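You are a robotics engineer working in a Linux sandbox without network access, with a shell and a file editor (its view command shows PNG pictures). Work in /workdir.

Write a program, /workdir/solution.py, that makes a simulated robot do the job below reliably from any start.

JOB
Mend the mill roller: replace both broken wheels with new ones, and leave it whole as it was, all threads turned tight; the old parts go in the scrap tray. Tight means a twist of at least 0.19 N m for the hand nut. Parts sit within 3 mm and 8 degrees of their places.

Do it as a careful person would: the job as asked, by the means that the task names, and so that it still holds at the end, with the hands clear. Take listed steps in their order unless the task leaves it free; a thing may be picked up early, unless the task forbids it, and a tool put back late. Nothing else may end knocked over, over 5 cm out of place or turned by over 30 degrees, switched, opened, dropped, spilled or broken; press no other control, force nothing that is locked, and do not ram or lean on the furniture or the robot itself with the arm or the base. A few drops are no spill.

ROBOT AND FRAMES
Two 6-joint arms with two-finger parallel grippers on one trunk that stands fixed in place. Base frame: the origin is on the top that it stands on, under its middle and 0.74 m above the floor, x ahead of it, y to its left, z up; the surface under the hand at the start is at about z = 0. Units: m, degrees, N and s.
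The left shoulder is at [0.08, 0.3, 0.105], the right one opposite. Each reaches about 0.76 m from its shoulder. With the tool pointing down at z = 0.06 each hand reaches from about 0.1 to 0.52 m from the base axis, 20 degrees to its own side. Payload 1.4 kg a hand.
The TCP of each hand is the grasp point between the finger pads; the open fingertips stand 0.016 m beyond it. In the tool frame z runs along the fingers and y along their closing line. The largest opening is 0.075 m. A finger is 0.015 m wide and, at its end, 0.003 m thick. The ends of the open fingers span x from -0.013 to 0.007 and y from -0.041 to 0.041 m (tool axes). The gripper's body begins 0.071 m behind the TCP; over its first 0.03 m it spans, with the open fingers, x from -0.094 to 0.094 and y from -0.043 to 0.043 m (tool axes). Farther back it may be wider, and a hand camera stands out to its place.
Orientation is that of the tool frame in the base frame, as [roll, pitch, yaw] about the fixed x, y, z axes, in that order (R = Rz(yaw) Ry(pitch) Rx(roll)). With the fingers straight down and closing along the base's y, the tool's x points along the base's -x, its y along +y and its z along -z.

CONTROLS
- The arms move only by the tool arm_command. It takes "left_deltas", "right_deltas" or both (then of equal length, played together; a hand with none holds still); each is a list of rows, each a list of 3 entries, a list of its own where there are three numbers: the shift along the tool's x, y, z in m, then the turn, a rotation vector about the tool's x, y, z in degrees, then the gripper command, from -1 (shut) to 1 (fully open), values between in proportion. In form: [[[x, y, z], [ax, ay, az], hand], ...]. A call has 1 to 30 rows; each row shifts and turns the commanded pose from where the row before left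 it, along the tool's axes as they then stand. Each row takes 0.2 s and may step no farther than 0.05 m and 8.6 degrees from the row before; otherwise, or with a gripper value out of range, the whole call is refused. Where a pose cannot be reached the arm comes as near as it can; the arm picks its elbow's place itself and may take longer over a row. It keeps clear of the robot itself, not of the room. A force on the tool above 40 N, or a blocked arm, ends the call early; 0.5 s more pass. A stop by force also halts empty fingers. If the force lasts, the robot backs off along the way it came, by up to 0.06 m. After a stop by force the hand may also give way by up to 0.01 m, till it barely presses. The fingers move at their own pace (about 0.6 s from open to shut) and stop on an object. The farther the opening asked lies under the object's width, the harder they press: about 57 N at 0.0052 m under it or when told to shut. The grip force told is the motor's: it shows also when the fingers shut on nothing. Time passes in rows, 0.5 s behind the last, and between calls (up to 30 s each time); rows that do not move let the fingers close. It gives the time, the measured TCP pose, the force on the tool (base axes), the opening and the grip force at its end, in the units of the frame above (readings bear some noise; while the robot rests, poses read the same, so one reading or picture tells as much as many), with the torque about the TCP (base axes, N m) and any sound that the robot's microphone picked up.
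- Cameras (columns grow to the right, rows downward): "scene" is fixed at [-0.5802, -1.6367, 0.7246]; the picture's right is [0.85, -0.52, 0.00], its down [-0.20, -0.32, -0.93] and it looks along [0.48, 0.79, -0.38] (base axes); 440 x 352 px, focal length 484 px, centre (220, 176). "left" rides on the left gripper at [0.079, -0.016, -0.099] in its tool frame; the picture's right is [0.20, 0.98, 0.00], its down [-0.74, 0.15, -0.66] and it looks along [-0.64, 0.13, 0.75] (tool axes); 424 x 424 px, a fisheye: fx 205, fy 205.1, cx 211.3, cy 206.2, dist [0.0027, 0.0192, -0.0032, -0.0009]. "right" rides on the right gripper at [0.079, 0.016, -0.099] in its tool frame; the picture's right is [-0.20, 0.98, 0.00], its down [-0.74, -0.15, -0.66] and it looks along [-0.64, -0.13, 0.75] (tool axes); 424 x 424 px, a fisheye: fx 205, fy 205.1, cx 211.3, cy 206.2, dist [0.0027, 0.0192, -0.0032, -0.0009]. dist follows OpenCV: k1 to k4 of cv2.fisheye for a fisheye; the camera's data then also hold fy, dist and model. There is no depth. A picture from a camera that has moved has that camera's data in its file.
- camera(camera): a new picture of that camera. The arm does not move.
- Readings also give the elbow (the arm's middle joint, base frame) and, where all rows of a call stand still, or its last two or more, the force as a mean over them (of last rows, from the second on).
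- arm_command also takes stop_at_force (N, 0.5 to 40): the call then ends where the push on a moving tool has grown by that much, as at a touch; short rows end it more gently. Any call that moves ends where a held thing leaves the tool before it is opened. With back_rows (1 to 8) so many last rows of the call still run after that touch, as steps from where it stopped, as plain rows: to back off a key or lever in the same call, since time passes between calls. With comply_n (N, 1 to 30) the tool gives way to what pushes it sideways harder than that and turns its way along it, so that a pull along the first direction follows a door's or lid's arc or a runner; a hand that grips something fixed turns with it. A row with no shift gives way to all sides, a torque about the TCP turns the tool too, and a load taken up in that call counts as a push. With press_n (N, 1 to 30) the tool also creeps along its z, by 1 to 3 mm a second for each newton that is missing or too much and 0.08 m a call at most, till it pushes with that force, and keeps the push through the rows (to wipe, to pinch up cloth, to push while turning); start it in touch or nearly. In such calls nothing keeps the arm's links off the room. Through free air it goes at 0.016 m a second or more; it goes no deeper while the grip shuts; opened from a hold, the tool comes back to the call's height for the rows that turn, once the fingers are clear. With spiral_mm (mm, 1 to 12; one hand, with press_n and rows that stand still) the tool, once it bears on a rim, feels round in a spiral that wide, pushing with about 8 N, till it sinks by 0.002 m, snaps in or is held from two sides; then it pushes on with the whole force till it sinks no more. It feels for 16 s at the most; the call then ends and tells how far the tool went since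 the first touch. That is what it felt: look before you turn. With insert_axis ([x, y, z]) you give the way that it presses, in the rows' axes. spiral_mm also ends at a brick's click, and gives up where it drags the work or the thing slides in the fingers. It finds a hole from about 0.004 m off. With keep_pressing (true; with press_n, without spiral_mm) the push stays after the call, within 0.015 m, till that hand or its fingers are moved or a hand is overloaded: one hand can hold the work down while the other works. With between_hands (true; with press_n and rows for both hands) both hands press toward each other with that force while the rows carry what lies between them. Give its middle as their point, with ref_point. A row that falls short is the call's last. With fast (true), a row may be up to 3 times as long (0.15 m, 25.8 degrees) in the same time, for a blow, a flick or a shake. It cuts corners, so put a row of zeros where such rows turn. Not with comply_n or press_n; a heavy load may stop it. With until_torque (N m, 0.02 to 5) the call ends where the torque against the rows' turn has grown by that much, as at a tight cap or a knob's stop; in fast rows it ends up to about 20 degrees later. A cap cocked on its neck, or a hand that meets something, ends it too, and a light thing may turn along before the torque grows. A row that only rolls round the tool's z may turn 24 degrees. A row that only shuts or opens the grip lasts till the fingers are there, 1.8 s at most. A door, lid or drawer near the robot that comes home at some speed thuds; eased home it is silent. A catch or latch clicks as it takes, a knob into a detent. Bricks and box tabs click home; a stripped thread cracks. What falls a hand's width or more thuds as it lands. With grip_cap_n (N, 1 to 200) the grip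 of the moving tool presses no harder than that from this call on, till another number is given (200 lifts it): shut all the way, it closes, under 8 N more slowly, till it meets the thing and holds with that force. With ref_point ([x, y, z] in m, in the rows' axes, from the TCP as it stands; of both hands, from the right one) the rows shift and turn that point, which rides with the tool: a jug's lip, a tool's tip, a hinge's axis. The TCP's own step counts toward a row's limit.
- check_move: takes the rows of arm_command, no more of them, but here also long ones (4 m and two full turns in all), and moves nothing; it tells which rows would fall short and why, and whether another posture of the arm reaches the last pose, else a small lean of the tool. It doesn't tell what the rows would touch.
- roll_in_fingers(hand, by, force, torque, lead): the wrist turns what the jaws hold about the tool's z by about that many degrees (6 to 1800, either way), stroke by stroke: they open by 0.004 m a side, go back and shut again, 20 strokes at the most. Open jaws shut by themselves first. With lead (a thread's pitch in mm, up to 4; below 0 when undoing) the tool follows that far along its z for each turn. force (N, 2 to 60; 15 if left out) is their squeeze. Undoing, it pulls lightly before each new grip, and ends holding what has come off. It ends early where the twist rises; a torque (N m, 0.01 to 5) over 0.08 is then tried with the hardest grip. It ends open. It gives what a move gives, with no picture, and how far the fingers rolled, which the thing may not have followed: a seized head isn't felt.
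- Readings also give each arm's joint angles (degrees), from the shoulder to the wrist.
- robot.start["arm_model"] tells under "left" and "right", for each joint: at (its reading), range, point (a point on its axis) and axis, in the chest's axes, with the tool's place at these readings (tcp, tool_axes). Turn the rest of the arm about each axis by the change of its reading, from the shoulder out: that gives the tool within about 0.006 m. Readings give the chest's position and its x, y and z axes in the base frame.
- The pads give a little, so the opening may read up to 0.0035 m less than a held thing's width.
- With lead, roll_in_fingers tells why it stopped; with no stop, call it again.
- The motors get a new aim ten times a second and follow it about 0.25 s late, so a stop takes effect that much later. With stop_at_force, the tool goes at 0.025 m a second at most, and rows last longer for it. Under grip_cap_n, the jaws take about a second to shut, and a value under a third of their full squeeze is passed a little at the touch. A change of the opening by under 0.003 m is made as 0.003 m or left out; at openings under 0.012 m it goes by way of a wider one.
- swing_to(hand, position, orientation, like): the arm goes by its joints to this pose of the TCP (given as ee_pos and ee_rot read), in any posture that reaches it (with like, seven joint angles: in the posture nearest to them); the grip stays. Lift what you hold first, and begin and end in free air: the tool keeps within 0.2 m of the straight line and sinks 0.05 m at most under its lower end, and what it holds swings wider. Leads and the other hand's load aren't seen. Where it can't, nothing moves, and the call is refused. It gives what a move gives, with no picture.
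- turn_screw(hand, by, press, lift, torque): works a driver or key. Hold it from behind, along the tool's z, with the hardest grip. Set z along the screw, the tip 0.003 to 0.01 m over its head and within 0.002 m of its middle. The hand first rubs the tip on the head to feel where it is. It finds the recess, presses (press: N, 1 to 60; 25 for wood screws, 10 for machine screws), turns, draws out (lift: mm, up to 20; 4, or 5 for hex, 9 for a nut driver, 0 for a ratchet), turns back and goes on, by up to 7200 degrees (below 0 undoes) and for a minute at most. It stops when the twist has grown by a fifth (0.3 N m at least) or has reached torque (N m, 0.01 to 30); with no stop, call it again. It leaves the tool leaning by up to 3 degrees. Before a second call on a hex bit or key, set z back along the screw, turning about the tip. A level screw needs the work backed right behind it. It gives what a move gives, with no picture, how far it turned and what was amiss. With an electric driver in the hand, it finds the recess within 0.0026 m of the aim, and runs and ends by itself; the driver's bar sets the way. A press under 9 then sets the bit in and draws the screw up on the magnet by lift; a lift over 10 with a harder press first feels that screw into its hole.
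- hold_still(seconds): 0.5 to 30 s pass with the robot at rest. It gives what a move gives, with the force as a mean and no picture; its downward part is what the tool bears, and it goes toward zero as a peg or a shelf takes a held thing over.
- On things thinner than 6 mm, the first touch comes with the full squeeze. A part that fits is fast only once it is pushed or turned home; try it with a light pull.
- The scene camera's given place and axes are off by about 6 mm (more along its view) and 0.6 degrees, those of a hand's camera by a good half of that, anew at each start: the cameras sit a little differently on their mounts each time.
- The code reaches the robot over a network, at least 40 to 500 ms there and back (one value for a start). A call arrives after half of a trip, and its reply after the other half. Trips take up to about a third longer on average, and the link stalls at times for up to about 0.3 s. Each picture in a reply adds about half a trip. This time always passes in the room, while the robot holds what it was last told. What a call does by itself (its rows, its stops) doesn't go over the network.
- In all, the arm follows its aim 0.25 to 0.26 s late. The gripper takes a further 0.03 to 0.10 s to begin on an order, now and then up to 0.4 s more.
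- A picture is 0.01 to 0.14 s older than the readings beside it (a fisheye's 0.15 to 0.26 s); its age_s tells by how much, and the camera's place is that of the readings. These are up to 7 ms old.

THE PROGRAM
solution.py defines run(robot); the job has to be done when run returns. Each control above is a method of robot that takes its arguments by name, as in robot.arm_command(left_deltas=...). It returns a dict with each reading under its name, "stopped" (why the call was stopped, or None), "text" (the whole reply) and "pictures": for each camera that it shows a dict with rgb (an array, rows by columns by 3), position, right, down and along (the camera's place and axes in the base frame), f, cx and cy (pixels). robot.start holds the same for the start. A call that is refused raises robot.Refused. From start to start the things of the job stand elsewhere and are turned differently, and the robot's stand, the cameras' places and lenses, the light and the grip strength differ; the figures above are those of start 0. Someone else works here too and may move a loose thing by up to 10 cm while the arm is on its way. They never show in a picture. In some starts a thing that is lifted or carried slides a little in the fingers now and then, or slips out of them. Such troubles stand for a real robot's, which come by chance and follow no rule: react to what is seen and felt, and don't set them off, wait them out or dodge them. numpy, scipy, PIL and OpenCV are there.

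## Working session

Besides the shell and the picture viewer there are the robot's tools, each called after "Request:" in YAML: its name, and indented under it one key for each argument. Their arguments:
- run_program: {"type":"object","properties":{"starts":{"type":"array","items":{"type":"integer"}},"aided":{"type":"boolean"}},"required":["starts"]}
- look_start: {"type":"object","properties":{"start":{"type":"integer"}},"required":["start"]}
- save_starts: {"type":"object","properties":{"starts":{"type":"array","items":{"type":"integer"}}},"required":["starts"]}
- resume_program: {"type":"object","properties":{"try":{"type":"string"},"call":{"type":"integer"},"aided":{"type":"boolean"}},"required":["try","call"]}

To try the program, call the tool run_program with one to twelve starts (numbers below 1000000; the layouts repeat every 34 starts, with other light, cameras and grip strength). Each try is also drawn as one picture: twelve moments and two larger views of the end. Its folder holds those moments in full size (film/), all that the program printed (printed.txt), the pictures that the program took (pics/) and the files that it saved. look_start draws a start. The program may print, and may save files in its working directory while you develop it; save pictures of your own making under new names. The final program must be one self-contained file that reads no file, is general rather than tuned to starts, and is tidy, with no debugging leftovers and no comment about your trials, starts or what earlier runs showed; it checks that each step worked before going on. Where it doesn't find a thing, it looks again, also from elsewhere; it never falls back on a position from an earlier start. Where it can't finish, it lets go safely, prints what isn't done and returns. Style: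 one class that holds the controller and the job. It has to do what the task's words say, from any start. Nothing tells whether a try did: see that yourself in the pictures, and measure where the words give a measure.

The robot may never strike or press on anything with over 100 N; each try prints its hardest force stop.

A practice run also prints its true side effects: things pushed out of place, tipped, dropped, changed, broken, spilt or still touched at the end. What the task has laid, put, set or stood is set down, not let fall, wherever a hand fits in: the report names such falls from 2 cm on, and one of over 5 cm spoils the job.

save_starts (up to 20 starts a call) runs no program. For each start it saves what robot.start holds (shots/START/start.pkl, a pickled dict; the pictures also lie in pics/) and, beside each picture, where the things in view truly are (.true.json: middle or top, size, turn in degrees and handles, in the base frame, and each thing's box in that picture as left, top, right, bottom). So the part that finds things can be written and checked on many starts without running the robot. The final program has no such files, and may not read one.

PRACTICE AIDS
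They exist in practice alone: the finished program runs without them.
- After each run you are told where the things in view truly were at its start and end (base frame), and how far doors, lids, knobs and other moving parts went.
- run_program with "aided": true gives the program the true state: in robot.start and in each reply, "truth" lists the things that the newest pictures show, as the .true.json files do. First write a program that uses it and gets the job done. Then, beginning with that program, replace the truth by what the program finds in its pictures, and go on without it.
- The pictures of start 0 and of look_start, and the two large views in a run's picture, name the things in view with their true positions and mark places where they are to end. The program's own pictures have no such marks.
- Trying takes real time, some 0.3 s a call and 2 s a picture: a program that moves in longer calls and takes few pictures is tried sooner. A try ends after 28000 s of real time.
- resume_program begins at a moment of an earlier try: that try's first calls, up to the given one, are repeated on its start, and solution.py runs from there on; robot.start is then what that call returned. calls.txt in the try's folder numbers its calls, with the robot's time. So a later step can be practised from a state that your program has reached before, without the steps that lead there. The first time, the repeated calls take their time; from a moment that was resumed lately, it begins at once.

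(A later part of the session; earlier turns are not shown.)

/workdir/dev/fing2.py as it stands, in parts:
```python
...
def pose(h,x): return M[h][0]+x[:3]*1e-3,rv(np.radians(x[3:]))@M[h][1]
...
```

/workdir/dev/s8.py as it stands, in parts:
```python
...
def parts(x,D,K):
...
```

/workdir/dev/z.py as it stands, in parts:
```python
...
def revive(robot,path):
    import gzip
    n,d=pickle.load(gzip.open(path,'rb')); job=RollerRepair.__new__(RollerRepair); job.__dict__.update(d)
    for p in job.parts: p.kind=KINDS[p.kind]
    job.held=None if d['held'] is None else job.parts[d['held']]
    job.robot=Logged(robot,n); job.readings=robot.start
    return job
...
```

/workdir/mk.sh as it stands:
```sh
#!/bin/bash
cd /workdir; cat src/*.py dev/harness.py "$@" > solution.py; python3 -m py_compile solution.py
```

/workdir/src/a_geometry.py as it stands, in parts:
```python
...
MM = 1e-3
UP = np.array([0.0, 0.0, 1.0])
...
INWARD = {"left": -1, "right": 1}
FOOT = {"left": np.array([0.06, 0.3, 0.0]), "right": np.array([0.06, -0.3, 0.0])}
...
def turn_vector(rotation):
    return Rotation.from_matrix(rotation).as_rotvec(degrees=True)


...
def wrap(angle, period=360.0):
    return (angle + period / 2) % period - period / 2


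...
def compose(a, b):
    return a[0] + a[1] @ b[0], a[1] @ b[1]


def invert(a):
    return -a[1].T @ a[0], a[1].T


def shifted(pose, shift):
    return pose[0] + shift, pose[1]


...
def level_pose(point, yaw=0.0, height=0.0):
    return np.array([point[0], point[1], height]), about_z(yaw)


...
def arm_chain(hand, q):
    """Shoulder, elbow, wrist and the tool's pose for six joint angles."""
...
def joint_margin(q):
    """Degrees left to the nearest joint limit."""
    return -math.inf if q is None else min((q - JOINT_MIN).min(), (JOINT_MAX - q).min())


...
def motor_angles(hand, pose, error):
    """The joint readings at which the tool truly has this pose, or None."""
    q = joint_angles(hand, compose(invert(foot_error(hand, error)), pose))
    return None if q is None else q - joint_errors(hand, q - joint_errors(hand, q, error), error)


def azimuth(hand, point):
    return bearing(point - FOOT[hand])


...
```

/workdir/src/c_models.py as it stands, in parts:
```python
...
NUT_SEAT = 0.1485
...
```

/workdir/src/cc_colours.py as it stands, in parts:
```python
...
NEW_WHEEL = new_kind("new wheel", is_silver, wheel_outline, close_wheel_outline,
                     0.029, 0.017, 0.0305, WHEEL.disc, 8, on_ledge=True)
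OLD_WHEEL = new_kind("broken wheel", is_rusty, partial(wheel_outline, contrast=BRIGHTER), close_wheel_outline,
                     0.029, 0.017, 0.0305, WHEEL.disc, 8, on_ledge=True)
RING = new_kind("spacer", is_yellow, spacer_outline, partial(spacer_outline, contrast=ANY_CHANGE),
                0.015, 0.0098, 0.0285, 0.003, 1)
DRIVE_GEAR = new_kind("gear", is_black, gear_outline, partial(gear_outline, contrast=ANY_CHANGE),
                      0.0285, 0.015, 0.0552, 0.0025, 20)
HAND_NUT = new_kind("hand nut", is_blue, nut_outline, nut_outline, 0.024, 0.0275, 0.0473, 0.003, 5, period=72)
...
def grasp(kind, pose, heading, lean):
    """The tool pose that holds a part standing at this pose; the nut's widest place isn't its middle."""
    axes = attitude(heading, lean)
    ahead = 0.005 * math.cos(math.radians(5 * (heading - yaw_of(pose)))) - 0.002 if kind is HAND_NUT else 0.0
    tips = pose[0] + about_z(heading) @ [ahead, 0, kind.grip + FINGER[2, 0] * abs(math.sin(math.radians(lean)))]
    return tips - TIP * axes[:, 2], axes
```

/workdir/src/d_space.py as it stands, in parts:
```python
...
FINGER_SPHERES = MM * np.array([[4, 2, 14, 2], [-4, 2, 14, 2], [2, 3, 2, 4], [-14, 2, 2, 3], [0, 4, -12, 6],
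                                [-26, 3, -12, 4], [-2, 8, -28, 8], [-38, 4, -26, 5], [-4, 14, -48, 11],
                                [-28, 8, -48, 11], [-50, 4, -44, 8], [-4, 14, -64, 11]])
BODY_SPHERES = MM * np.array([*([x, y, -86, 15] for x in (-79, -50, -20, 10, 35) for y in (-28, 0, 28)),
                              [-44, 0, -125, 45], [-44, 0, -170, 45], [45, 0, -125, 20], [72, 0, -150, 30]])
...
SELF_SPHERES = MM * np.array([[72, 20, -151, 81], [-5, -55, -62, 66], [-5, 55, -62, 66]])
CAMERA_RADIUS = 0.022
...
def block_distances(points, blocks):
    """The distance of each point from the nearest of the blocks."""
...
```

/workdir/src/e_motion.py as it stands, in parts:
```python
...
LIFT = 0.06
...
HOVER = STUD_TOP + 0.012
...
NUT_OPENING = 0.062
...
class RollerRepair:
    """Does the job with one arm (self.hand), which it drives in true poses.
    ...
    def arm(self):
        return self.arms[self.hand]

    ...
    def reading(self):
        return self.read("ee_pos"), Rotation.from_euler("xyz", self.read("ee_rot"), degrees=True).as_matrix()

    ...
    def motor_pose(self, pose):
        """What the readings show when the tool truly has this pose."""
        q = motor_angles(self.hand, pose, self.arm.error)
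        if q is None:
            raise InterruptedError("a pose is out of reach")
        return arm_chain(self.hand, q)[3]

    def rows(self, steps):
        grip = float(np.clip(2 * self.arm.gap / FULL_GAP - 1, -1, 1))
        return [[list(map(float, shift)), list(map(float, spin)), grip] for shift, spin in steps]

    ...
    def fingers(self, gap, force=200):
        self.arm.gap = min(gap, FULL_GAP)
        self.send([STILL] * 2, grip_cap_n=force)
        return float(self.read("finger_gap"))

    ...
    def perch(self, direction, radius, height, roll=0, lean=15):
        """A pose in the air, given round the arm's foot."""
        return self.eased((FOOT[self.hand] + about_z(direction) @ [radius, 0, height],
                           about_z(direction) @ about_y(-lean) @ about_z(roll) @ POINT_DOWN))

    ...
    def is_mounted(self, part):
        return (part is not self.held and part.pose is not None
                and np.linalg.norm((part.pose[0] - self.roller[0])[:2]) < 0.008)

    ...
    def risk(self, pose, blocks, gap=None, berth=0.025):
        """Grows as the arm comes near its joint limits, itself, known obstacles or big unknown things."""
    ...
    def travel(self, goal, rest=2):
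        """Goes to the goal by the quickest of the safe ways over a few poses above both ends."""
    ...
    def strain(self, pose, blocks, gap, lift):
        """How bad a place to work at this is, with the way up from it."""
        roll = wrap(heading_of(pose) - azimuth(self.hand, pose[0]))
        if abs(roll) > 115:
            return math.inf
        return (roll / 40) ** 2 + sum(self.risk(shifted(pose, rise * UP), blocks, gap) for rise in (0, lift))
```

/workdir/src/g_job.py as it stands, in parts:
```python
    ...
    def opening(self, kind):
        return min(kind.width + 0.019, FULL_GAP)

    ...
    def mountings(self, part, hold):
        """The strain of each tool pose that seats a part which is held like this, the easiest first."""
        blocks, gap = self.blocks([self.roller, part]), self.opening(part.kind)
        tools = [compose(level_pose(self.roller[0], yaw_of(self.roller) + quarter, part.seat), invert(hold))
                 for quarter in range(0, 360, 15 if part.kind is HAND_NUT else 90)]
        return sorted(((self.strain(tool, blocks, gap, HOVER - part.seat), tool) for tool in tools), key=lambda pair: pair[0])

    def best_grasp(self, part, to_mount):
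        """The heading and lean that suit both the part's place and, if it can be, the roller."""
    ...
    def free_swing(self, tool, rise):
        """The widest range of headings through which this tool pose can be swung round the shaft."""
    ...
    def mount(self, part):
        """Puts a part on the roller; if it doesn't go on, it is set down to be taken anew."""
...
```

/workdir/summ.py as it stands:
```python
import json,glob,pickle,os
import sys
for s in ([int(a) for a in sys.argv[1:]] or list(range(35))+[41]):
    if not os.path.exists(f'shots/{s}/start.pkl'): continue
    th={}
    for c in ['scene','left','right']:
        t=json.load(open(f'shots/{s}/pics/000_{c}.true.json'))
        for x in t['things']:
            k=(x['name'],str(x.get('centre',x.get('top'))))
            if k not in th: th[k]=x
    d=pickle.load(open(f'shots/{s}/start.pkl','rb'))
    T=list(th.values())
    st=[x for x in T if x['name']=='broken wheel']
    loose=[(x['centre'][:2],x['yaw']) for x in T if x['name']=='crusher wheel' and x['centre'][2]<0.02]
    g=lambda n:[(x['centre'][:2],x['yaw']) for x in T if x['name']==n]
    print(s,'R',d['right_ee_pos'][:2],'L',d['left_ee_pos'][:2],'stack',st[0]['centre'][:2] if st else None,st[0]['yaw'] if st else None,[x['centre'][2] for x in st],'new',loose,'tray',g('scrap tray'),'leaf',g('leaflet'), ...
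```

```bash
cd /workdir && cat > dev/n7.py <<'EOF'
import sys,gzip
exec(open('/workdir/dev/off.py').read().split("if __name__")[0])
KINDS={k.name:k for k in (NEW_WHEEL,OLD_WHEEL,RING,DRIVE_GEAR,HAND_NUT)}
def load(path):
    n,d=pickle.load(gzip.open(path,'rb')); job=RollerRepair.__new__(RollerRepair); job.__dict__.update(d)
    for p in job.parts: p.kind=KINDS[p.kind]
    job.held=None if d['held'] is None else job.parts[d['held']]
    return job
def terms(self,pose,blocks,gap):
    q = motor_angles(self.hand, pose, self.arm.error)
    margin = joint_margin(q)
    if q is None: return None
    shoulder, elbow, wrist, read = arm_chain(self.hand, q)
    centres = read[0] + SELF_SPHERES[:, :3] * [1, INWARD[self.hand], 1] @ read[1].T
    own = (np.linalg.norm(centres - np.linspace(shoulder, elbow, 14)[:, None], axis=-1) - SELF_SPHERES[:, 3]).min()
    return q,margin,own/MM,self.risk(pose,blocks,gap)
if __name__=='__main__':
  job=load('/workdir/runs/024_start41/ck_remove0_42.pkz')
  az=azimuth(job.hand,job.roller[0]); print(az,np.linalg.norm(job.roller[0]-FOOT[job.hand]))
  blocks=job.blocks([job.roller])
  for lean in (0,10,15,20,25,30,35,40):
    print('lean',lean)
    for roll in range(-90,91,15):
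        g=grasp(HAND_NUT,level_pose(job.roller[0],az+roll,NUT_SEAT),az+roll,lean)
        t=[terms(job,shifted(g,r*UP),blocks,NUT_OPENING) for r in (0,0.018)]
        print('  ',roll,*[('q %s m %.0f own %.0f risk %.1f'%x if x else None) for x in t])
EOF
python3 dev/n7.py | cut -c1-190
```

```text
58.55702308773608 0.11489738039913942
lean 0
   -90 q [ 34.8 -29.9 116.2  94.   88.6  66.1] m -6 own 35 risk inf q [ 34.7 -28.6 111.3  97.6  88.6  66. ] m -10 own 41 risk inf
   -75 q [ 37.4 -27.7 115.1  92.8  88.5  53.7] m -5 own 38 risk inf q [ 37.4 -26.5 110.3  96.5  88.5  53.6] m -8 own 44 risk inf
   -60 q [ 40.7 -25.8 114.1  91.8  88.5  42. ] m -4 own 46 risk inf q [ 40.6 -24.6 109.3  95.5  88.5  41.9] m -8 own 51 risk inf
   -45 q [ 44.4 -24.2 113.3  91.   88.4  30.7] m -3 own 55 risk inf q [ 44.3 -23.2 108.4  94.8  88.4  30.6] m -7 own 61 risk inf
   -30 q [ 48.4 -23.2 112.6  90.5  88.4  19.7] m -3 own 53 risk inf q [ 48.3 -22.1 107.8  94.3  88.4  19.6] m -6 own 56 risk inf
   -15 q [ 52.6 -22.5 112.2  90.2  88.3   8.9] m -2 own 38 risk inf q [ 52.5 -21.5 107.4  94.   88.3   8.8] m -6 own 41 risk inf
   0 q [ 56.8 -22.4 112.1  90.1  88.3  -1.9] m -2 own 29 risk inf q [ 56.7 -21.3 107.3  94.   88.3  -2. ] m -6 own 31 risk inf
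   15 q [ 61.1 -22.7 112.2  90.3  88.2 -12.7] m -2 own 26 risk inf q [ 61.  -21.7 107.4  94.1  88.2 -12.7] m -6 own 29 risk inf
   30 q [ 65.2 -23.5 112.7  90.6  88.2 -23.5] m -3 own 31 risk inf q [ 65.1 -22.4 107.8  94.4  88.2 -23.6] m -6 own 34 risk inf
   45 q [ 69.1 -24.7 113.3  91.1  88.2 -34.6] m -3 own 43 risk inf q [ 69.  -23.6 108.5  94.9  88.2 -34.7] m -7 own 46 risk inf
   60 q [ 72.7 -26.4 114.2  91.9  88.1 -46. ] m -4 own 45 risk inf q [ 72.6 -25.3 109.3  95.6  88.1 -46.1] m -8 own 50 risk inf
   75 q [ 75.8 -28.4 115.2  92.9  88.1 -57.9] m -5 own 38 risk inf q [ 75.6 -27.2 110.3  96.6  88.1 -58.1] m -9 own 44 risk inf
   90 q [ 78.1 -30.7 116.2  94.2  88.1 -70.6] m -6 own 35 risk inf q [ 78.  -29.4 111.4  97.8  88.1 -70.7] m -10 own 41 risk inf
lean 10
   -90 q [ 49.1 -31.9 115.5  94.9  98.4  80.2] m -7 own 38 risk inf q [ 49.  -30.4 110.6  98.4  98.4  80.1] m -10 own 44 risk inf
   -75 q [ 49.6 -31.8 115.5  92.3  97.6  65.6] m -4 own 39 risk inf q [ 49.5 -30.3 110.6  95.8  97.6  65.5] m -8 own 46 risk inf
   -60 q [ 50.5 -31.7 115.5  90.   96.3  51.4] m -2 own 45 risk inf q [ 50.4 -30.3 110.6  93.6  96.3  51.3] m -6 own 52 risk inf
   -45 q [ 51.7 -31.6 115.5  88.2  94.6  37.7] m -0 own 54 risk inf q [ 51.6 -30.2 110.6  91.7  94.6  37.6] m -4 own 61 risk inf
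   -30 q [ 53.1 -31.5 115.5  86.9  92.5  24.2] m 1 own 57 risk 2.9 q [ 53.  -30.1 110.6  90.4  92.5  24.1] m -2 own 61 risk inf
   -15 q [ 54.7 -31.5 115.5  86.1  90.3  11. ] m 2 own 38 risk 2.3 q [ 54.6 -30.1 110.6  89.6  90.2  10.9] m -2 own 42 risk inf
   0 q [ 56.4 -31.5 115.5  85.9  87.9  -2.2] m 2 own 27 risk 2.1 q [ 56.3 -30.1 110.6  89.4  87.9  -2.3] m -1 own 31 risk inf
   15 q [ 58.  -31.5 115.5  86.2  85.6 -15.3] m 2 own 25 risk 2.4 q [ 57.9 -30.1 110.5  89.8  85.5 -15.5] m -2 own 29 risk inf
   30 q [ 59.5 -31.6 115.5  87.2  83.3 -28.7] m 1 own 33 risk inf q [ 59.4 -30.2 110.5  90.7  83.3 -28.8] m -3 own 38 risk inf
   45 q [ 60.9 -31.7 115.4  88.7  81.4 -42.3] m -1 own 50 risk inf q [ 60.8 -30.2 110.5  92.2  81.3 -42.4] m -4 own 54 risk inf
   60 q [ 62.  -31.7 115.4  90.6  79.7 -56.2] m -3 own 44 risk inf q [ 61.9 -30.3 110.5  94.2  79.7 -56.3] m -6 own 51 risk inf
   75 q [ 62.8 -31.8 115.4  93.   78.6 -70.6] m -5 own 38 risk inf q [ 62.7 -30.4 110.5  96.6  78.6 -70.7] m -9 own 45 risk inf
   90 q [ 63.2 -31.9 115.5  95.6  78.1 -85.4] m -8 own 38 risk inf q [ 63.1 -30.5 110.5  99.2  78.1 -85.6] m -11 own 44 risk inf
lean 15
   -90 q [ 56.9 -31.8 115.3  96.2 103.5  88.1] m -8 own 38 risk inf q [ 56.8 -30.4 110.3  99.7 103.5  88. ] m -12 own 44 risk inf
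   -75 q [ 56.9 -33.  115.7  92.9 102.9  72.7] m -5 own 38 risk inf q [ 56.7 -31.5 110.8  96.4 102.9  72.5] m -8 own 45 risk inf
   -60 q [ 56.8 -34.1 116.2  89.8 101.2  57.3] m -2 own 43 risk inf q [ 56.7 -32.5 111.3  93.2 101.2  57.2] m -5 own 51 risk inf
   -45 q [ 56.6 -35.  116.7  87.2  98.7  42.1] m 1 own 53 risk inf q [ 56.5 -33.4 111.7  90.6  98.6  42. ] m -3 own 61 risk inf
   -30 q [ 56.5 -35.7 117.1  85.2  95.4  27.1] m 3 own 60 risk 1.7 q [ 56.3 -34.1 112.1  88.6  95.4  27. ] m -1 own 64 risk inf
   -15 q [ 56.3 -36.1 117.3  84.   91.6  12.3] m 4 own 38 risk 1.0 q [ 56.1 -34.5 112.3  87.4  91.6  12.2] m 1 own 43 risk inf
   0 q [ 56.1 -36.2 117.4  83.7  87.6  -2.4] m 4 own 25 risk 0.9 q [ 55.9 -34.6 112.4  87.1  87.6  -2.5] m 1 own 30 risk inf
   15 q [ 55.8 -36.  117.3  84.3  83.7 -17.1] m 4 own 23 risk 1.2 q [ 55.7 -34.4 112.3  87.7  83.7 -17.2] m 0 own 29 risk inf
   30 q [ 55.6 -35.5 117.   85.7  80.1 -32. ] m 2 own 34 risk 2.0 q [ 55.5 -33.9 112.   89.1  80.  -32.1] m -1 own 40 risk inf
   45 q [ 55.5 -34.7 116.6  87.9  77.  -47.1] m 0 own 52 risk inf q [ 55.4 -33.2 111.6  91.4  77.  -47.2] m -3 own 59 risk inf
   60 q [ 55.4 -33.7 116.1  90.7  74.7 -62.4] m -3 own 43 risk inf q [ 55.2 -32.2 111.1  94.2  74.7 -62.6] m -6 own 49 risk inf
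   75 q [ 55.3 -32.6 115.6  94.   73.3 -78. ] m -6 own 38 risk inf q [ 55.2 -31.1 110.6  97.5  73.3 -78.1] m -9 own 44 risk inf
   90 q [ 55.3 -31.4 115.1  97.3  73.  -93.6] m -9 own 38 risk inf q [ 55.2 -30.  110.2 100.9  73.  -93.7] m -13 own 44 risk inf
lean 20
   -90 q [ 64.8 -31.  115.1  98.3 108.4  96.4] m -10 own 37 risk inf q [ 64.6 -29.6 110.1 101.8 108.4  96.3] m -14 own 43 risk inf
   -75 q [ 64.7 -33.4 116.   94.2 108.3  80.5] m -6 own 36 risk inf q [ 64.6 -31.9 111.   97.7 108.3  80.4] m -10 own 43 risk inf
   -60 q [ 64.  -35.8 117.   90.2 106.7  64.1] m -2 own 41 risk inf q [ 63.9 -34.3 112.   93.6 106.6  63.9] m -6 own 49 risk inf
   -45 q [ 62.7 -38.  117.9  86.6 103.5  47.4] m 1 own 51 risk 2.7 q [ 62.5 -36.3 113.   89.9 103.5  47.3] m -2 own 59 risk inf
   -30 q [ 60.7 -39.7 118.7  83.8  99.   30.7] m 4 own 62 risk 0.9 q [ 60.6 -37.9 113.7  87.   98.9  30.6] m 1 own 67 risk 3.0
   -15 q [ 58.3 -40.7 119.2  82.   93.4  14. ] m 6 own 38 risk 0.3 q [ 58.2 -38.9 114.2  85.2  93.3  13.9] m 3 own 44 risk 1.7
   0 q [ 55.7 -41.  119.3  81.6  87.3  -2.6] m 6 own 23 risk 0.3 q [ 55.5 -39.2 114.4  84.8  87.3  -2.7] m 3 own 29 risk 1.4
   15 q [ 53.  -40.5 119.1  82.4  81.3 -19.3] m 6 own 22 risk 0.5 q [ 52.9 -38.7 114.1  85.7  81.3 -19.4] m 2 own 28 risk 2.0
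   30 q [ 50.7 -39.2 118.5  84.6  76.  -36. ] m 3 own 36 risk 1.3 q [ 50.6 -37.5 113.6  87.9  76.  -36.2] m 0 own 42 risk inf
   45 q [ 49.  -37.3 117.7  87.7  71.9 -52.9] m 0 own 49 risk inf q [ 48.8 -35.7 112.8  91.1  71.9 -53. ] m -3 own 57 risk inf
   60 q [ 47.8 -35.  116.8  91.6  69.2 -69.6] m -4 own 40 risk inf q [ 47.7 -33.5 111.8  95.   69.2 -69.8] m -7 own 47 risk inf
   75 q [ 47.4 -32.6 115.8  95.7  68.1 -86.1] m -8 own 36 risk inf q [ 47.3 -31.1 110.8  99.2  68.1 -86.2] m -11 own 43 risk inf
   90 q [  47.5  -30.2  114.9   99.7   68.4 -101.9] m -12 own 37 risk inf q [  47.4  -28.8  109.9  103.3   68.4 -102.1] m -15 own 43 risk inf
lean 25
   -90 q [ 72.4 -29.5 114.9 100.9 112.8 104.9] m -13 own 36 risk inf q [ 72.2 -28.2 110.  104.4 112.8 104.8] m -16 own 42 risk inf
   -75 q [ 72.9 -33.1 116.3  96.4 113.6  89.1] m -8 own 34 risk inf q [ 72.7 -31.7 111.4  99.8 113.6  88.9] m -12 own 41 risk inf
   -60 q [ 72.2 -36.9 117.7  91.5 112.5  72. ] m -4 own 38 risk inf q [ 72.  -35.3 112.8  94.8 112.5  71.8] m -7 own 46 risk inf
   -45 q [ 70.  -40.5 119.1  86.7 109.2  53.9] m 1 own 47 risk 2.8 q [ 69.8 -38.7 114.2  89.9 109.1  53.7] m -2 own 56 risk inf
   -30 q [ 66.3 -43.4 120.3  82.7 103.5  35.2] m 5 own 59 risk 0.5 q [ 66.1 -41.6 115.4  85.8 103.4  35. ] m 2 own 69 risk 2.1
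   -15 q [ 61.1 -45.4 121.1  80.1  95.8  16.2] m 8 own 38 risk 0.0 q [ 60.9 -43.4 116.2  83.1  95.7  16. ] m 5 own 44 risk 0.6
   0 q [ 55.1 -45.9 121.4  79.4  86.9  -2.9] m 9 own 20 risk 0.5 q [ 54.9 -43.9 116.4  82.4  86.8  -3.1] m 6 own 27 risk 0.4
   15 q [ 49.3 -44.9 121.   80.8  78.2 -22.1] m 7 own 20 risk 0.4 q [ 49.1 -42.9 116.1  83.8  78.2 -22.2] m 4 own 28 risk 0.9
   30 q [ 44.5 -42.6 120.1  84.   71.1 -41.1] m 4 own 38 risk 1.0 q [ 44.4 -40.7 115.2  87.1  71.  -41.3] m 1 own 45 risk inf
   45 q [ 41.3 -39.3 118.9  88.4  66.1 -59.9] m -0 own 45 risk inf q [ 41.2 -37.6 113.9  91.7  66.1 -60. ] m -4 own 54 risk inf
   60 q [ 39.7 -35.6 117.5  93.3  63.6 -77.9] m -5 own 37 risk inf q [ 39.6 -34.  112.5  96.7  63.6 -78. ] m -9 own 44 risk inf
   75 q [ 39.4 -31.8 116.1  98.1  63.1 -94.8] m -10 own 33 risk inf q [ 39.3 -30.4 111.1 101.7  63.1 -94.9] m -14 own 40 risk inf
   90 q [  40.2  -28.3  114.7  102.5   64.4 -110.4] m -14 own 35 risk inf q [  40.1  -27.   109.8  106.1   64.4 -110.5] m -18 own 41 risk inf
lean 30
   -90 q [ 79.4 -27.4 115.  103.9 116.5 113.4] m -16 own 33 risk inf q [ 79.3 -26.3 110.1 107.5 116.5 113.2] m -20 own 39 risk inf
   -75 q [ 80.9 -32.  116.7  99.3 118.3  98.2] m -11 own 30 risk inf q [ 80.8 -30.6 111.8 102.8 118.4  98.1] m -15 own 37 risk inf
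   -60 q [ 80.9 -37.  118.5  93.9 118.3  81.1] m -6 own 33 risk inf q [ 80.7 -35.4 113.6  97.2 118.3  80.9] m -9 own 41 risk inf
   -45 q [ 78.7 -42.1 120.3  88.  115.6  61.9] m -0 own 42 risk inf q [ 78.5 -40.4 115.4  91.1 115.5  61.7] m -3 own 51 risk inf
   -30 q [ 73.5 -46.8 122.   82.4 109.3  41.1] m 6 own 55 risk 0.4 q [ 73.3 -44.8 117.1  85.3 109.2  40.9] m 3 own 65 risk 1.8
   -15 q [ 65.  -50.  123.1  78.5  99.   19.1] m 10 own 38 risk 0.0 q [ 64.8 -47.8 118.2  81.2  98.9  18.9] m 7 own 45 risk 0.1
   0 q [ 54.4 -50.9 123.5  77.4  86.3  -3.4] m 11 own 17 risk 1.4 q [ 54.1 -48.7 118.6  80.1  86.2  -3.6] m 8 own 25 risk 0.0
   15 q [ 44.1 -49.1 122.9  79.6  74.  -25.9] m 8 own 19 risk 0.6 q [ 44.  -47.  118.   82.4  74.  -26. ] m 6 own 27 risk 0.4
   30 q [ 36.7 -45.3 121.6  84.3  65.  -47.7] m 4 own 39 risk 1.2 q [ 36.6 -43.4 116.7  87.3  65.  -47.9] m 1 own 47 risk inf
   45 q [ 32.6 -40.4 120.   90.2  59.9 -68.4] m -2 own 40 risk inf q [ 32.5 -38.7 115.   93.4  59.9 -68.5] m -5 own 49 risk inf
   60 q [ 31.1 -35.2 118.2  96.1  58.1 -87.2] m -8 own 32 risk inf q [ 31.1 -33.7 113.3  99.5  58.1 -87.3] m -12 own 39 risk inf
   75 q [  31.7  -30.3  116.4  101.2   58.8 -103.9] m -13 own 30 risk inf q [  31.6  -29.   111.6  104.9   58.8 -104. ] m -17 own 36 risk inf
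   90 q [  33.6  -25.9  114.8  105.5   61.2 -118.6] m -18 own 33 risk inf q [  33.5  -24.8  109.9  109.3   61.2 -118.6] m -21 own 39 risk inf
lean 35
   -90 q [ 85.7 -24.8 115.2 107.1 119.4 121.5] m -19 own 31 risk inf q [ 85.6 -23.9 110.4 110.8 119.4 121.4] m -23 own 36 risk inf
   -75 q [ 88.5 -30.1 117.2 102.8 122.3 107.7] m -15 own 26 risk inf q [ 88.3 -28.9 112.4 106.3 122.4 107.5] m -18 own 33 risk inf
   -60 q [ 89.8 -36.1 119.3  97.4 123.7  91.3] m -9 own 27 risk inf q [ 89.6 -34.7 114.4 100.7 123.7  91.1] m -13 own 35 risk inf
   -45 q [ 88.5 -42.7 121.4  90.8 122.3  71.9] m -3 own 36 risk inf q [ 88.3 -41.  116.5  93.8 122.3  71.6] m -6 own 45 risk inf
   -30 q [ 82.9 -49.3 123.5  83.5 116.4  49.1] m 5 own 50 risk 0.7 q [ 82.6 -47.3 118.6  86.2 116.3  48.8] m 2 own 60 risk 2.4
   -15 q [ 70.9 -54.4 125.1  77.3 103.8  23.3] m 11 own 39 risk 0.0 q [ 70.6 -52.1 120.3  79.8 103.7  23.1] m 8 own 47 risk 0.0
   0 q [ 53.2 -55.9 125.7  75.3  85.3  -4.1] m 13 own 13 risk 2.8 q [ 52.9 -53.6 120.8  77.8  85.2  -4.3] m 10 own 22 risk 0.2
   15 q [ 36.8 -53.  124.8  79.1  68.2 -31.3] m 9 own 18 risk 0.9 q [ 36.6 -50.7 119.9  81.8  68.1 -31.5] m 6 own 27 risk 0.2
   30 q [ 27.  -47.2 123.   86.1  57.9 -56.5] m 2 own 41 risk 2.3 q [ 26.9 -45.2 118.1  89.1  57.9 -56.6] m -1 own 48 risk inf
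   45 q [ 23.1 -40.5 121.   93.4  53.7 -78.6] m -5 own 34 risk inf q [ 23.  -38.8 116.1  96.7  53.7 -78.7] m -9 own 42 risk inf
   60 q [ 22.7 -34.  119.   99.7  53.4 -97.3] m -12 own 27 risk inf q [ 22.7 -32.6 114.2 103.2  53.4 -97.4] m -15 own 34 risk inf
   75 q [  24.6  -28.2  117.   104.8   55.3 -113. ] m -17 own 26 risk inf q [  24.5  -27.   112.2  108.5   55.3 -113.1] m -20 own 32 risk inf
   90 q [  27.8  -23.2  115.   108.7   58.7 -126.4] m -21 own 31 risk inf q [  27.7  -22.2  110.2  112.5   58.7 -126.4] m -25 own 36 risk inf
lean 40
   -90 q [ 91.2 -21.9 115.6 110.3 121.5 129.2] m -22 own 27 risk inf q [ 91.  -21.2 110.9 114.1 121.6 129.1] m -26 own 32 risk inf
   -75 q [ 95.4 -27.7 118.  106.6 125.4 117.1] m -19 own 21 risk inf q [ 95.2 -26.7 113.3 110.2 125.4 116.9] m -22 own 28 risk inf
   -60 q [ 98.3 -34.4 120.3 101.7 128.1 102.3] m -14 own 21 risk inf q [ 98.1 -33.1 115.5 105.1 128.1 102.1] m -17 own 28 risk inf
   -45 q [ 98.9 -42.  122.5  95.3 128.6  83.9] m -7 own 27 risk inf q [ 98.7 -40.4 117.7  98.3 128.6  83.6] m -10 own 36 risk inf
   -30 q [ 94.7 -50.5 124.8  86.7 124.8  60.3] m 1 own 42 risk 2.8 q [ 94.4 -48.5 119.9  89.4 124.7  59.9] m -1 own 51 risk inf
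   -15 q [ 80.1 -58.3 127.   77.2 111.2  30.1] m 11 own 40 risk 0.3 q [ 79.7 -55.9 122.2  79.4 111.   29.7] m 9 own 49 risk 0.0
   0 q [ 51.2 -61.1 127.9  73.4  83.7  -5.3] m 15 own 8 risk 5.8 q [ 50.9 -58.5 123.2  75.6  83.5  -5.6] m 12 own 18 risk 0.9
   15 q [ 26.1 -56.  126.4  80.4  60.  -39.7] m 8 own 18 risk 1.2 q [ 26.  -53.6 121.6  82.9  59.9 -39.9] m 5 own 27 risk 0.5
   30 q [ 15.6 -47.7 124.3  90.1  50.3 -68.2] m -2 own 39 risk inf q [ 15.6 -45.7 119.4  93.1  50.3 -68.3] m -5 own 47 risk inf
   45 q [ 13.3 -39.4 122.2  98.1  48.3 -90.5] m -10 own 26 risk inf q [ 13.3 -37.8 117.4 101.4  48.3 -90.5] m -13 own 33 risk inf
   60 q [  14.8  -31.9  120.1  104.    49.6 -107.9] m -16 own 20 risk inf q [  14.8  -30.7  115.3  107.6   49.6 -108. ] m -20 own 27 risk inf
   75 q [  18.2  -25.5  117.8  108.4   52.7 -122. ] m -20 own 22 risk inf q [  18.2  -24.6  113.1  112.2   52.7 -122. ] m -24 own 27 risk inf
   90 q [  22.7  -20.1  115.4  111.8   56.9 -133.7] m -24 own 28 risk inf q [  22.7  -19.4  110.8  115.7   56.9 -133.7] m -28 own 32 risk inf
```

View /workdir/runs/024_start41/film.png

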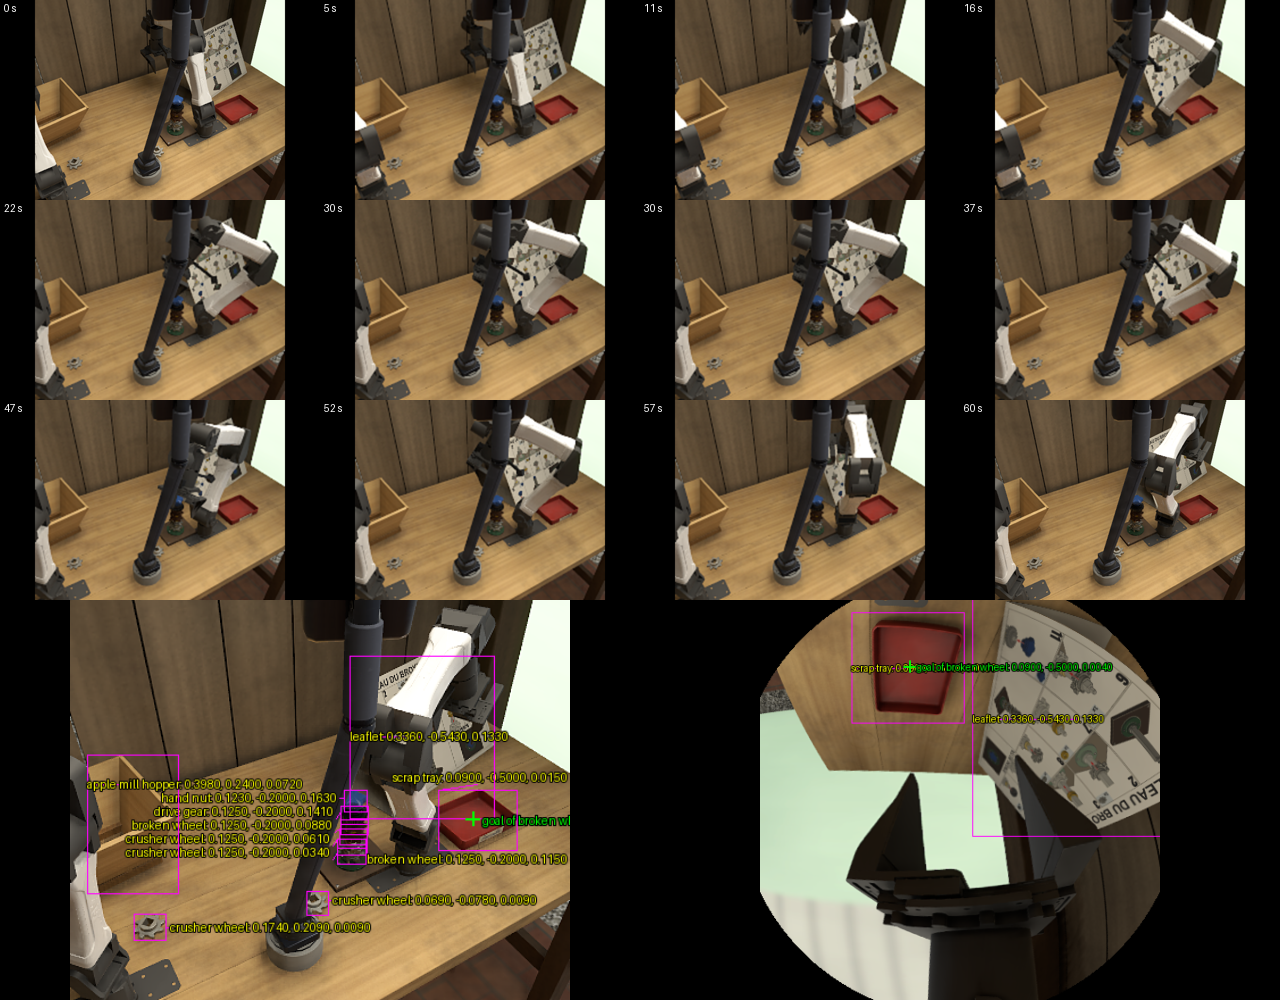

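```bash
cd /workdir && cat > dev/n7b.py <<'EOF'
exec(open('/workdir/dev/n7.py').read().split("\nif __name__")[0])
job=load('/workdir/runs/024_start41/ck_remove0_42.pkz')
az=azimuth(job.hand,job.roller[0])
for rise in (0.018,0.012):
  for lean in (20,25,30,35,40):
    print(rise,lean,[job.free_swing(grasp(HAND_NUT, level_pose(job.roller[0], 0, NUT_SEAT), heading, lean), rise)-az for heading in (0,36)])
print({k:[(j['range']) for j in v['joints']] if 'joints' in v else v for k,v in pickle.load(open('/workdir/shots/41/start.pkl','rb'))['arm_model'].items()})
for p in job.parts[1:]:
    try:
        h,l=job.best_grasp(p,p.kind is NEW_WHEEL); g=grasp(p.kind,p.pose,h,l)
        print(p.kind.name,wrap(h-azimuth(job.hand,p.pose[0])),l,job.strain(g,job.blocks([p,job.roller] if job.is_mounted(p) else [p]),job.opening(p.kind),HOVER-p.pose[0][2] if job.is_mounted(p) else LIFT), job.mountings(p,compose(invert(g),p.pose))[0][0])
    except Exception as e: print(p.kind.name,e)
EOF
python3 dev/n7b.py | cut -c1-400
```

```text
0.018 20 [array([-30. ,  22.5]), array([-15.,  10.])]
0.018 25 [array([-32.5,  27.5]), array([-25.,  20.])]
0.018 30 [array([-32.5,  27.5]), array([-25.,  20.])]
0.018 35 [array([-30.,  25.]), array([-22.5,   0. ])]
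0.018 40 [array([-25. ,  -2.5]), array([-17.5,  -5. ])]
0.012 20 [array([-35.,  30.]), array([-25.,  20.])]
0.012 25 [array([-37.5,  32.5]), array([-30. ,  22.5])]
0.012 30 [array([-35.,  30.]), array([-27.5,  22.5])]
0.012 35 [array([-32.5,  27.5]), array([-25.,   0.])]
0.012 40 [array([-27.5,  -2.5]), array([-17.5,  -5. ])]
{'left': {'at': [0.27, 24.77, 0.01, 73.77, 81.08, 89.74, 0.42], 'range': [[-148.0, 173.0], [-88.0, 118.0], [0.0, 0.0], [2.0, 175.0], [-88.0, 88.0], [2.0, 178.0], [-118.0, 118.0]], 'point': [[0.06, 0.3, -0.0409], [0.08, 0.2999, 0.0], [0.08, 0.2999, 0.0], [0.1906, 0.2994, 0.2397], [0.4418, 0.2982, 0.2627], [0.4818, 0.298, 0.189], [0.4425, 0.298, 0.1534]], 'axis': [[0.0, 0.0, -1.0], [0.0047, 1.0, 0.0
gear -10.736015079427773 25 0.941519952959109 0.9415199529591094
spacer -10.736015079427773 20 2.5105399726995583 2.510539972699563
broken wheel -16.736015079427773 25 3.0101214900810476 3.010121490081041
spacer -16.736015079427773 20 5.959204510057711 5.959204510057712
broken wheel the broken wheel can't be reached
new wheel -17.781471043009333 20 0.6624126624579527 1035.678855723359
new wheel -40.77288146885846 20 3.4332693629420143 4.518803245514629
```

```bash
cd /workdir && cat > dev/n7c.py <<'EOF'
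exec(open('/workdir/dev/n7.py').read().split("\nif __name__")[0])
job=load('/workdir/runs/024_start41/ck_remove0_42.pkz')
az=azimuth(job.hand,job.roller[0])
p=job.parts[5]; blocks=job.blocks([p,job.roller])
def known(self,pose,blocks,gap):
    finger = FINGER_SPHERES + [0, gap / 2, 0, 0]
    spheres = np.array([[*self.arm.mount[0], CAMERA_RADIUS], *BODY_SPHERES, *finger, *finger * [1, -1, 1, 1]])
    d=block_distances(pose[0] + spheres[:, :3] @ pose[1].T, blocks)-spheres[:,3]
    return d.min()/MM,d.argmin()
for lean in (0,10,15,20,25,30):
    print('lean',lean)
    for roll in range(-75,76,15):
        g=grasp(p.kind,p.pose,az+roll,lean)
        t=[terms(job,shifted(g,r*UP),blocks,job.opening(p.kind)) for r in (0,0.09)]
        print('  ',roll,*[('m %.0f own %.0f risk %.1f |'%x[1:] if x else None) for x in t],'known %.0f #%d'%known(job,g,blocks,job.opening(p.kind)))
EOF
python3 dev/n7c.py | cut -c1-200; grep -n "itself\|clear of\|short" -r runs/022_start41/printed.txt | head -20
```

```text
lean 0
   -75 m 9 own 10 risk 5.2 | m -10 own 46 risk inf | known 19 #40
   -60 m 10 own 18 risk 1.1 | m -9 own 52 risk inf | known 25 #40
   -45 m 11 own 29 risk 0.0 | m -9 own 61 risk inf | known 29 #13
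   -30 m 11 own 35 risk 0.0 | m -8 own 57 risk inf | known 30 #13
   -15 m 11 own 19 risk 0.8 | m -8 own 41 risk inf | known 30 #0
   0 m 12 own 8 risk 5.8 | m -8 own 32 risk inf | known 30 #0
   15 m 11 own 5 risk 8.2 | m -8 own 29 risk inf | known 30 #0
   30 m 11 own 10 risk 4.4 | m -8 own 35 risk inf | known 30 #15
   45 m 10 own 23 risk 0.1 | m -9 own 48 risk inf | known 29 #15
   60 m 10 own 17 risk 1.2 | m -9 own 51 risk inf | known 25 #28
   75 m 8 own 9 risk 5.6 | m -10 own 45 risk inf | known 19 #28
lean 10
   -75 m 8 own 7 risk 7.7 | m -10 own 48 risk inf | known 15 #40
   -60 m 10 own 12 risk 3.9 | m -7 own 53 risk inf | known 18 #40
   -45 m 12 own 21 risk 0.6 | m -6 own 62 risk inf | known 19 #13
   -30 m 14 own 33 risk 0.5 | m -4 own 63 risk inf | known 18 #13
   -15 m 14 own 14 risk 3.2 | m -4 own 44 risk inf | known 15 #0
   0 m 15 own 0 risk 13.4 | m -3 own 32 risk inf | known 15 #0
   15 m 14 own -2 risk 15.9 | m -4 own 30 risk inf | known 15 #0
   30 m 13 own 8 risk 6.6 | m -5 own 39 risk inf | known 15 #0
   45 m 12 own 21 risk 0.6 | m -6 own 57 risk inf | known 19 #0
   60 m 10 own 12 risk 4.0 | m -8 own 52 risk inf | known 18 #28
   75 m 8 own 7 risk 7.8 | m -10 own 47 risk inf | known 15 #28
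lean 15
   -75 m 7 own 5 risk 9.2 | m -10 own 47 risk inf | known 13 #40
   -60 m 10 own 9 risk 6.4 | m -7 own 52 risk inf | known 15 #40
   -45 m 13 own 17 risk 2.3 | m -4 own 61 risk inf | known 14 #13
   -30 m 15 own 29 risk 1.3 | m -2 own 66 risk inf | known 13 #13
   -15 m 16 own 12 risk 6.9 | m -1 own 45 risk inf | known 7 #0
   0 m 16 own -5 risk 1020.9 | m -1 own 31 risk inf | known 7 #0
   15 m 16 own -6 risk 1022.9 | m -2 own 30 risk inf | known 7 #0
   30 m 14 own 7 risk 9.6 | m -3 own 42 risk inf | known 7 #0
   45 m 12 own 17 risk 3.0 | m -5 own 60 risk inf | known 13 #0
   60 m 10 own 9 risk 8.3 | m -8 own 51 risk inf | known 15 #28
   75 m 7 own 5 risk 11.2 | m -11 own 47 risk inf | known 13 #28
lean 20
   -75 m 6 own 3 risk 11.3 | m -12 own 46 risk inf | known 12 #40
   -60 m 9 own 5 risk 9.6 | m -8 own 50 risk inf | known 11 #40
   -45 m 13 own 13 risk 5.5 | m -4 own 60 risk inf | known 9 #13
   -30 m 15 own 24 risk 2.8 | m -1 own 70 risk inf | known 8 #13
   -15 m 17 own 10 risk 1012.2 | m 1 own 46 risk inf | known -2 #0
   0 m 17 own -10 risk 1031.7 | m 1 own 30 risk 2.7 | known -2 #0
   15 m 17 own -10 risk 1032.5 | m 0 own 30 risk inf | known -2 #0
   30 m 15 own 8 risk 1013.6 | m -2 own 45 risk inf | known -2 #0
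   45 m 12 own 13 risk 8.5 | m -5 own 58 risk inf | known 9 #0
   60 m 8 own 6 risk 15.8 | m -9 own 49 risk inf | known 11 #28
   75 m 5 own 4 risk 16.7 | m -13 own 45 risk inf | known 12 #28
lean 25
   -75 m 4 own 1 risk 14.2 | m -14 own 43 risk inf | known 12 #40
   -60 m 8 own 2 risk 13.7 | m -9 own 47 risk inf | known 9 #40
   -45 m 12 own 8 risk 10.5 | m -4 own 57 risk inf | known 3 #13
   -30 m 16 own 19 risk 5.6 | m 0 own 70 risk inf | known 3 #13
   -15 m 18 own 8 risk 1019.6 | m 3 own 47 risk 1.5 | known -12 #0
   0 m 19 own -15 risk 1045.6 | m 4 own 29 risk 1.1 | known -12 #0
   15 m 17 own -13 risk 1043.3 | m 2 own 30 risk 2.1 | known -12 #0
   30 m 15 own 8 risk 1019.8 | m -1 own 48 risk inf | known -12 #0
   45 m 11 own 9 risk 14.1 | m -6 own 54 risk inf | known 3 #15
   60 m 7 own 2 risk 21.2 | m -11 own 46 risk inf | known 9 #28
   75 m 2 own 2 risk 21.0 | m -16 own 42 risk inf | known 12 #28
lean 30
   -75 m 1 own -1 risk inf | m -17 own 40 risk inf | known 11 #40
   -60 m 5 own -3 risk 19.1 | m -11 own 43 risk inf | known 6 #40
   -45 m 10 own 3 risk 1017.6 | m -5 own 52 risk inf | known -3 #13
   -30 m 15 own 14 risk 1010.5 | m 1 own 67 risk inf | known -4 #13
   -15 m 18 own 7 risk 1029.1 | m 5 own 49 risk 0.6 | known -23 #0
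   0 m 19 own -20 risk 1062.8 | m 6 own 27 risk 0.2 | known -23 #0
   15 m 18 own -16 risk 1056.1 | m 4 own 30 risk 1.2 | known -23 #0
   30 m 14 own 10 risk 1027.0 | m -2 own 51 risk inf | known -22 #0
   45 m 9 own 4 risk 1022.0 | m -8 own 49 risk inf | known -3 #15
   60 m 4 own -2 risk 28.1 | m -14 own 41 risk inf | known 6 #28
   75 m -0 own -0 risk inf | m -19 own 39 risk inf | known 11 #28
```

```bash
cd /workdir && cat > dev/t7.py <<'EOF'
def run(robot):
    job=revive(robot,'/workdir/runs/024_start41/ck_remove0_42.pkz')
    az=azimuth(job.hand,job.roller[0])
    job.travel(job.perch(az,0.2,0.24))
    job.fingers(0.05)
    p=job.parts[5]
    seen=set()
    for lean in (15,20,25,30,35):
        out=[]
        for roll in (-51,-45,-39,-33,-27,-21,-15,21,27,33,39,45):
            g=grasp(p.kind,p.pose,az+roll,lean)
            sh,sp=compose(invert(job.reading()),job.motor_pose(g))
            r=robot.check_move(right_deltas=job.rows([(sh,turn_vector(sp))]))
            t=r['text']
            import re
            m=re.findall(r'[\d.]+',t)
            ok='short' not in t or 'No row' in t
            out.append('%d:%s'%(roll,'ok' if ok else 'X'))
            key=re.sub(r'[\d.]+','',t)
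            if key not in seen: seen.add(key); print(t[:400])
            print(lean,roll,t[:300],file=LOG,flush=True)
        print(lean,*out)
EOF
./mk.sh dev/z.py dev/t7.py
```

```text
(no output)
```

Request:
resume_program:
  try: "024_start41"
  call: 42

```text
start 41: the program ran to its end; ended at 75 s after 62 calls; force stops 0; side effects: none; picture: runs/025_start41/film.png
truly, at the start (base frame, m): crusher wheel middle [0.125, -0.2, 0.034], turned -90.0 degrees; crusher wheel middle [0.125, -0.2, 0.061], turned -90.0 degrees; crusher wheel middle [0.174, 0.209, 0.009], turned -49.0 degrees; crusher wheel middle [0.069, -0.078, 0.009], turned 1.0 degrees; drive gear middle [0.125, -0.2, 0.141], turned -90.0 degrees; hand nut middle [0.123, -0.2, 0.163], turned -90.0 degrees; broken wheel middle [0.125, -0.2, 0.088], turned -90.0 degrees; broken wheel middle [0.125, -0.2, 0.115], turned -90.0 degrees; scrap top [0.09, -0.5, 0.004], turned -90.0 degrees; apple mill hopper middle [0.398, 0.24, 0.072], turned -82.0 degrees; leaflet middle [0.336, -0.543, 0.133], turned -76.0 degrees; scrap tray middle [0.09, -0.5, 0.015], turned -90.0 degrees
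truly, at the end (base frame, m): crusher wheel middle [0.125, -0.2, 0.034], turned -90.0 degrees; crusher wheel middle [0.125, -0.2, 0.061], turned -90.0 degrees; crusher wheel middle [0.174, 0.209, 0.009], turned -49.0 degrees; crusher wheel middle [0.069, -0.078, 0.009], turned 1.0 degrees; drive gear middle [0.125, -0.2, 0.141], turned -90.0 degrees; hand nut middle [0.123, -0.2, 0.163], turned -90.0 degrees; broken wheel middle [0.125, -0.2, 0.088], turned -90.0 degrees; broken wheel middle [0.125, -0.2, 0.115], turned -90.0 degrees; scrap top [0.09, -0.5, 0.004], turned -90.0 degrees; apple mill hopper middle [0.398, 0.24, 0.072], turned -82.0 degrees; scrap tray middle [0.09, -0.5, 0.015], turned -90.0 degrees
every row is in reach
15 -51:ok -45:ok -39:ok -33:ok -27:ok -21:ok -15:ok 21:ok 27:ok 33:ok 39:ok 45:ok
right hand would fall short: row 1 (row 1: the arm would meet the robot's body; short by 0.01 m and 1.0 degrees; no clear posture reaches the last pose from here; it does with the tool turned by [-15.0, 3.0, 0.0] degrees about the base axes)
20 -51:ok -45:ok -39:ok -33:ok -27:ok -21:ok -15:ok 21:X 27:X 33:ok 39:ok 45:ok
25 -51:ok -45:ok -39:ok -33:ok -27:ok -21:ok -15:ok 21:X 27:X 33:ok 39:ok 45:ok
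30 -51:ok -45:ok -39:ok -33:ok -27:ok -21:ok -15:ok 21:X 27:X 33:ok 39:ok 45:ok
35 -51:ok -45:ok -39:ok -33:ok -27:ok -21:ok -15:ok 21:X 27:X 33:ok 39:ok 45:ok
```

```bash
cd /workdir && grep -v "every row" runs/025_start41/trace.txt | cut -c1-200; python3 - <<'EOF'
import pickle
S=pickle.load(open('/workdir/shots/41/start.pkl','rb'))
print(S['arm_model']['right'])
EOF
ls runs/024_start41/film runs/024_start41/pics | head -60
```

```text
20 21 right hand would fall short: row 1 (row 1: the arm would meet the robot's body; short by 0.01 m and 1.0 degrees; no clear posture reaches the last pose from here; it does with the tool turned by
20 27 right hand would fall short: row 1 (row 1: the arm would meet the robot's body; short by 0.004 m and 1.0 degrees; no clear posture reaches the last pose from here; it does with the tool turned b
25 21 right hand would fall short: row 1 (row 1: the arm would meet the robot's body; short by 0.019 m and 3.0 degrees; no clear posture reaches the last pose from here; it does with the tool turned b
25 27 right hand would fall short: row 1 (row 1: the arm would meet the robot's body; short by 0.012 m and 2.0 degrees; no clear posture reaches the last pose from here; it does with the tool turned b
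30 21 right hand would fall short: row 1 (row 1: the arm would meet the robot's body; short by 0.027 m and 4.0 degrees; no clear posture reaches the last pose from here; it does with the tool turned b
30 27 right hand would fall short: row 1 (row 1: the arm would meet the robot's body; short by 0.019 m and 3.0 degrees; no clear posture reaches the last pose from here; it does with the tool turned b
35 21 right hand would fall short: row 1 (row 1: the arm would meet the robot's body; short by 0.034 m and 5.0 degrees; no clear posture reaches the last pose from here; it does with the tool turned b
35 27 right hand would fall short: row 1 (row 1: the arm would meet the robot's body; short by 0.027 m and 5.0 degrees; no clear posture reaches the last pose from here; it does with the tool turned b
{'at': [0.18, 24.79, 0.0, 73.54, 81.38, 90.31, -0.07], 'range': [[-148.0, 173.0], [-88.0, 118.0], [0.0, 0.0], [2.0, 175.0], [-88.0, 88.0], [2.0, 178.0], [-118.0, 118.0]], 'point': [[0.06, -0.3, -0.0409], [0.08, -0.2999, 0.0], [0.08, -0.2999, 0.0], [0.1907, -0.2996, 0.2397], [0.4418, -0.2988, 0.2636], [0.4817, -0.2987, 0.1898], [0.4424, -0.299, 0.1543]], 'axis': [[0.0, 0.0, 1.0], [-0.0032, 1.0, 0.0], [0.0, 0.0, 0.0], [-0.0032, 1.0, 0.0], [-0.0032, 1.0, 0.0], [-1.0, -0.0032, -0.005], [0.005, -0.0053, -1.0]], 'slides': [False, False, False, False, False, False, False], 'tcp': [0.399, -0.2999, 0.0231], 'tool_axes': [[-1.0, -0.0044, -0.005], [-0.0044, 1.0, -0.0054], [0.005, -0.0053, -1.0]]}
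runs/024_start41/film:
00_0s.png
01_5s.png
02_11s.png
03_16s.png
04_22s.png
05_30s.png
06_30s.png
07_37s.png
08_47s.png
09_52s.png
10_57s.png
11_60s.png

runs/024_start41/pics:
000_left.json
000_left.png
000_right.json
000_right.png
000_scene.json
000_scene.png
013_right.json
013_right.png
018_right.json
018_right.png
020_right.json
020_right.png
022_right.json
022_right.png
025_right.json
025_right.png
027_right.json
027_right.png
029_right.json
029_right.png
032_right.json
032_right.png
034_right.json
034_right.png
036_right.json
036_right.png
039_right.json
039_right.png
041_right.json
041_right.png
043_right.json
043_right.png
046_right.json
046_right.png
049_right.json
049_right.png
051_right.json
051_right.png
```

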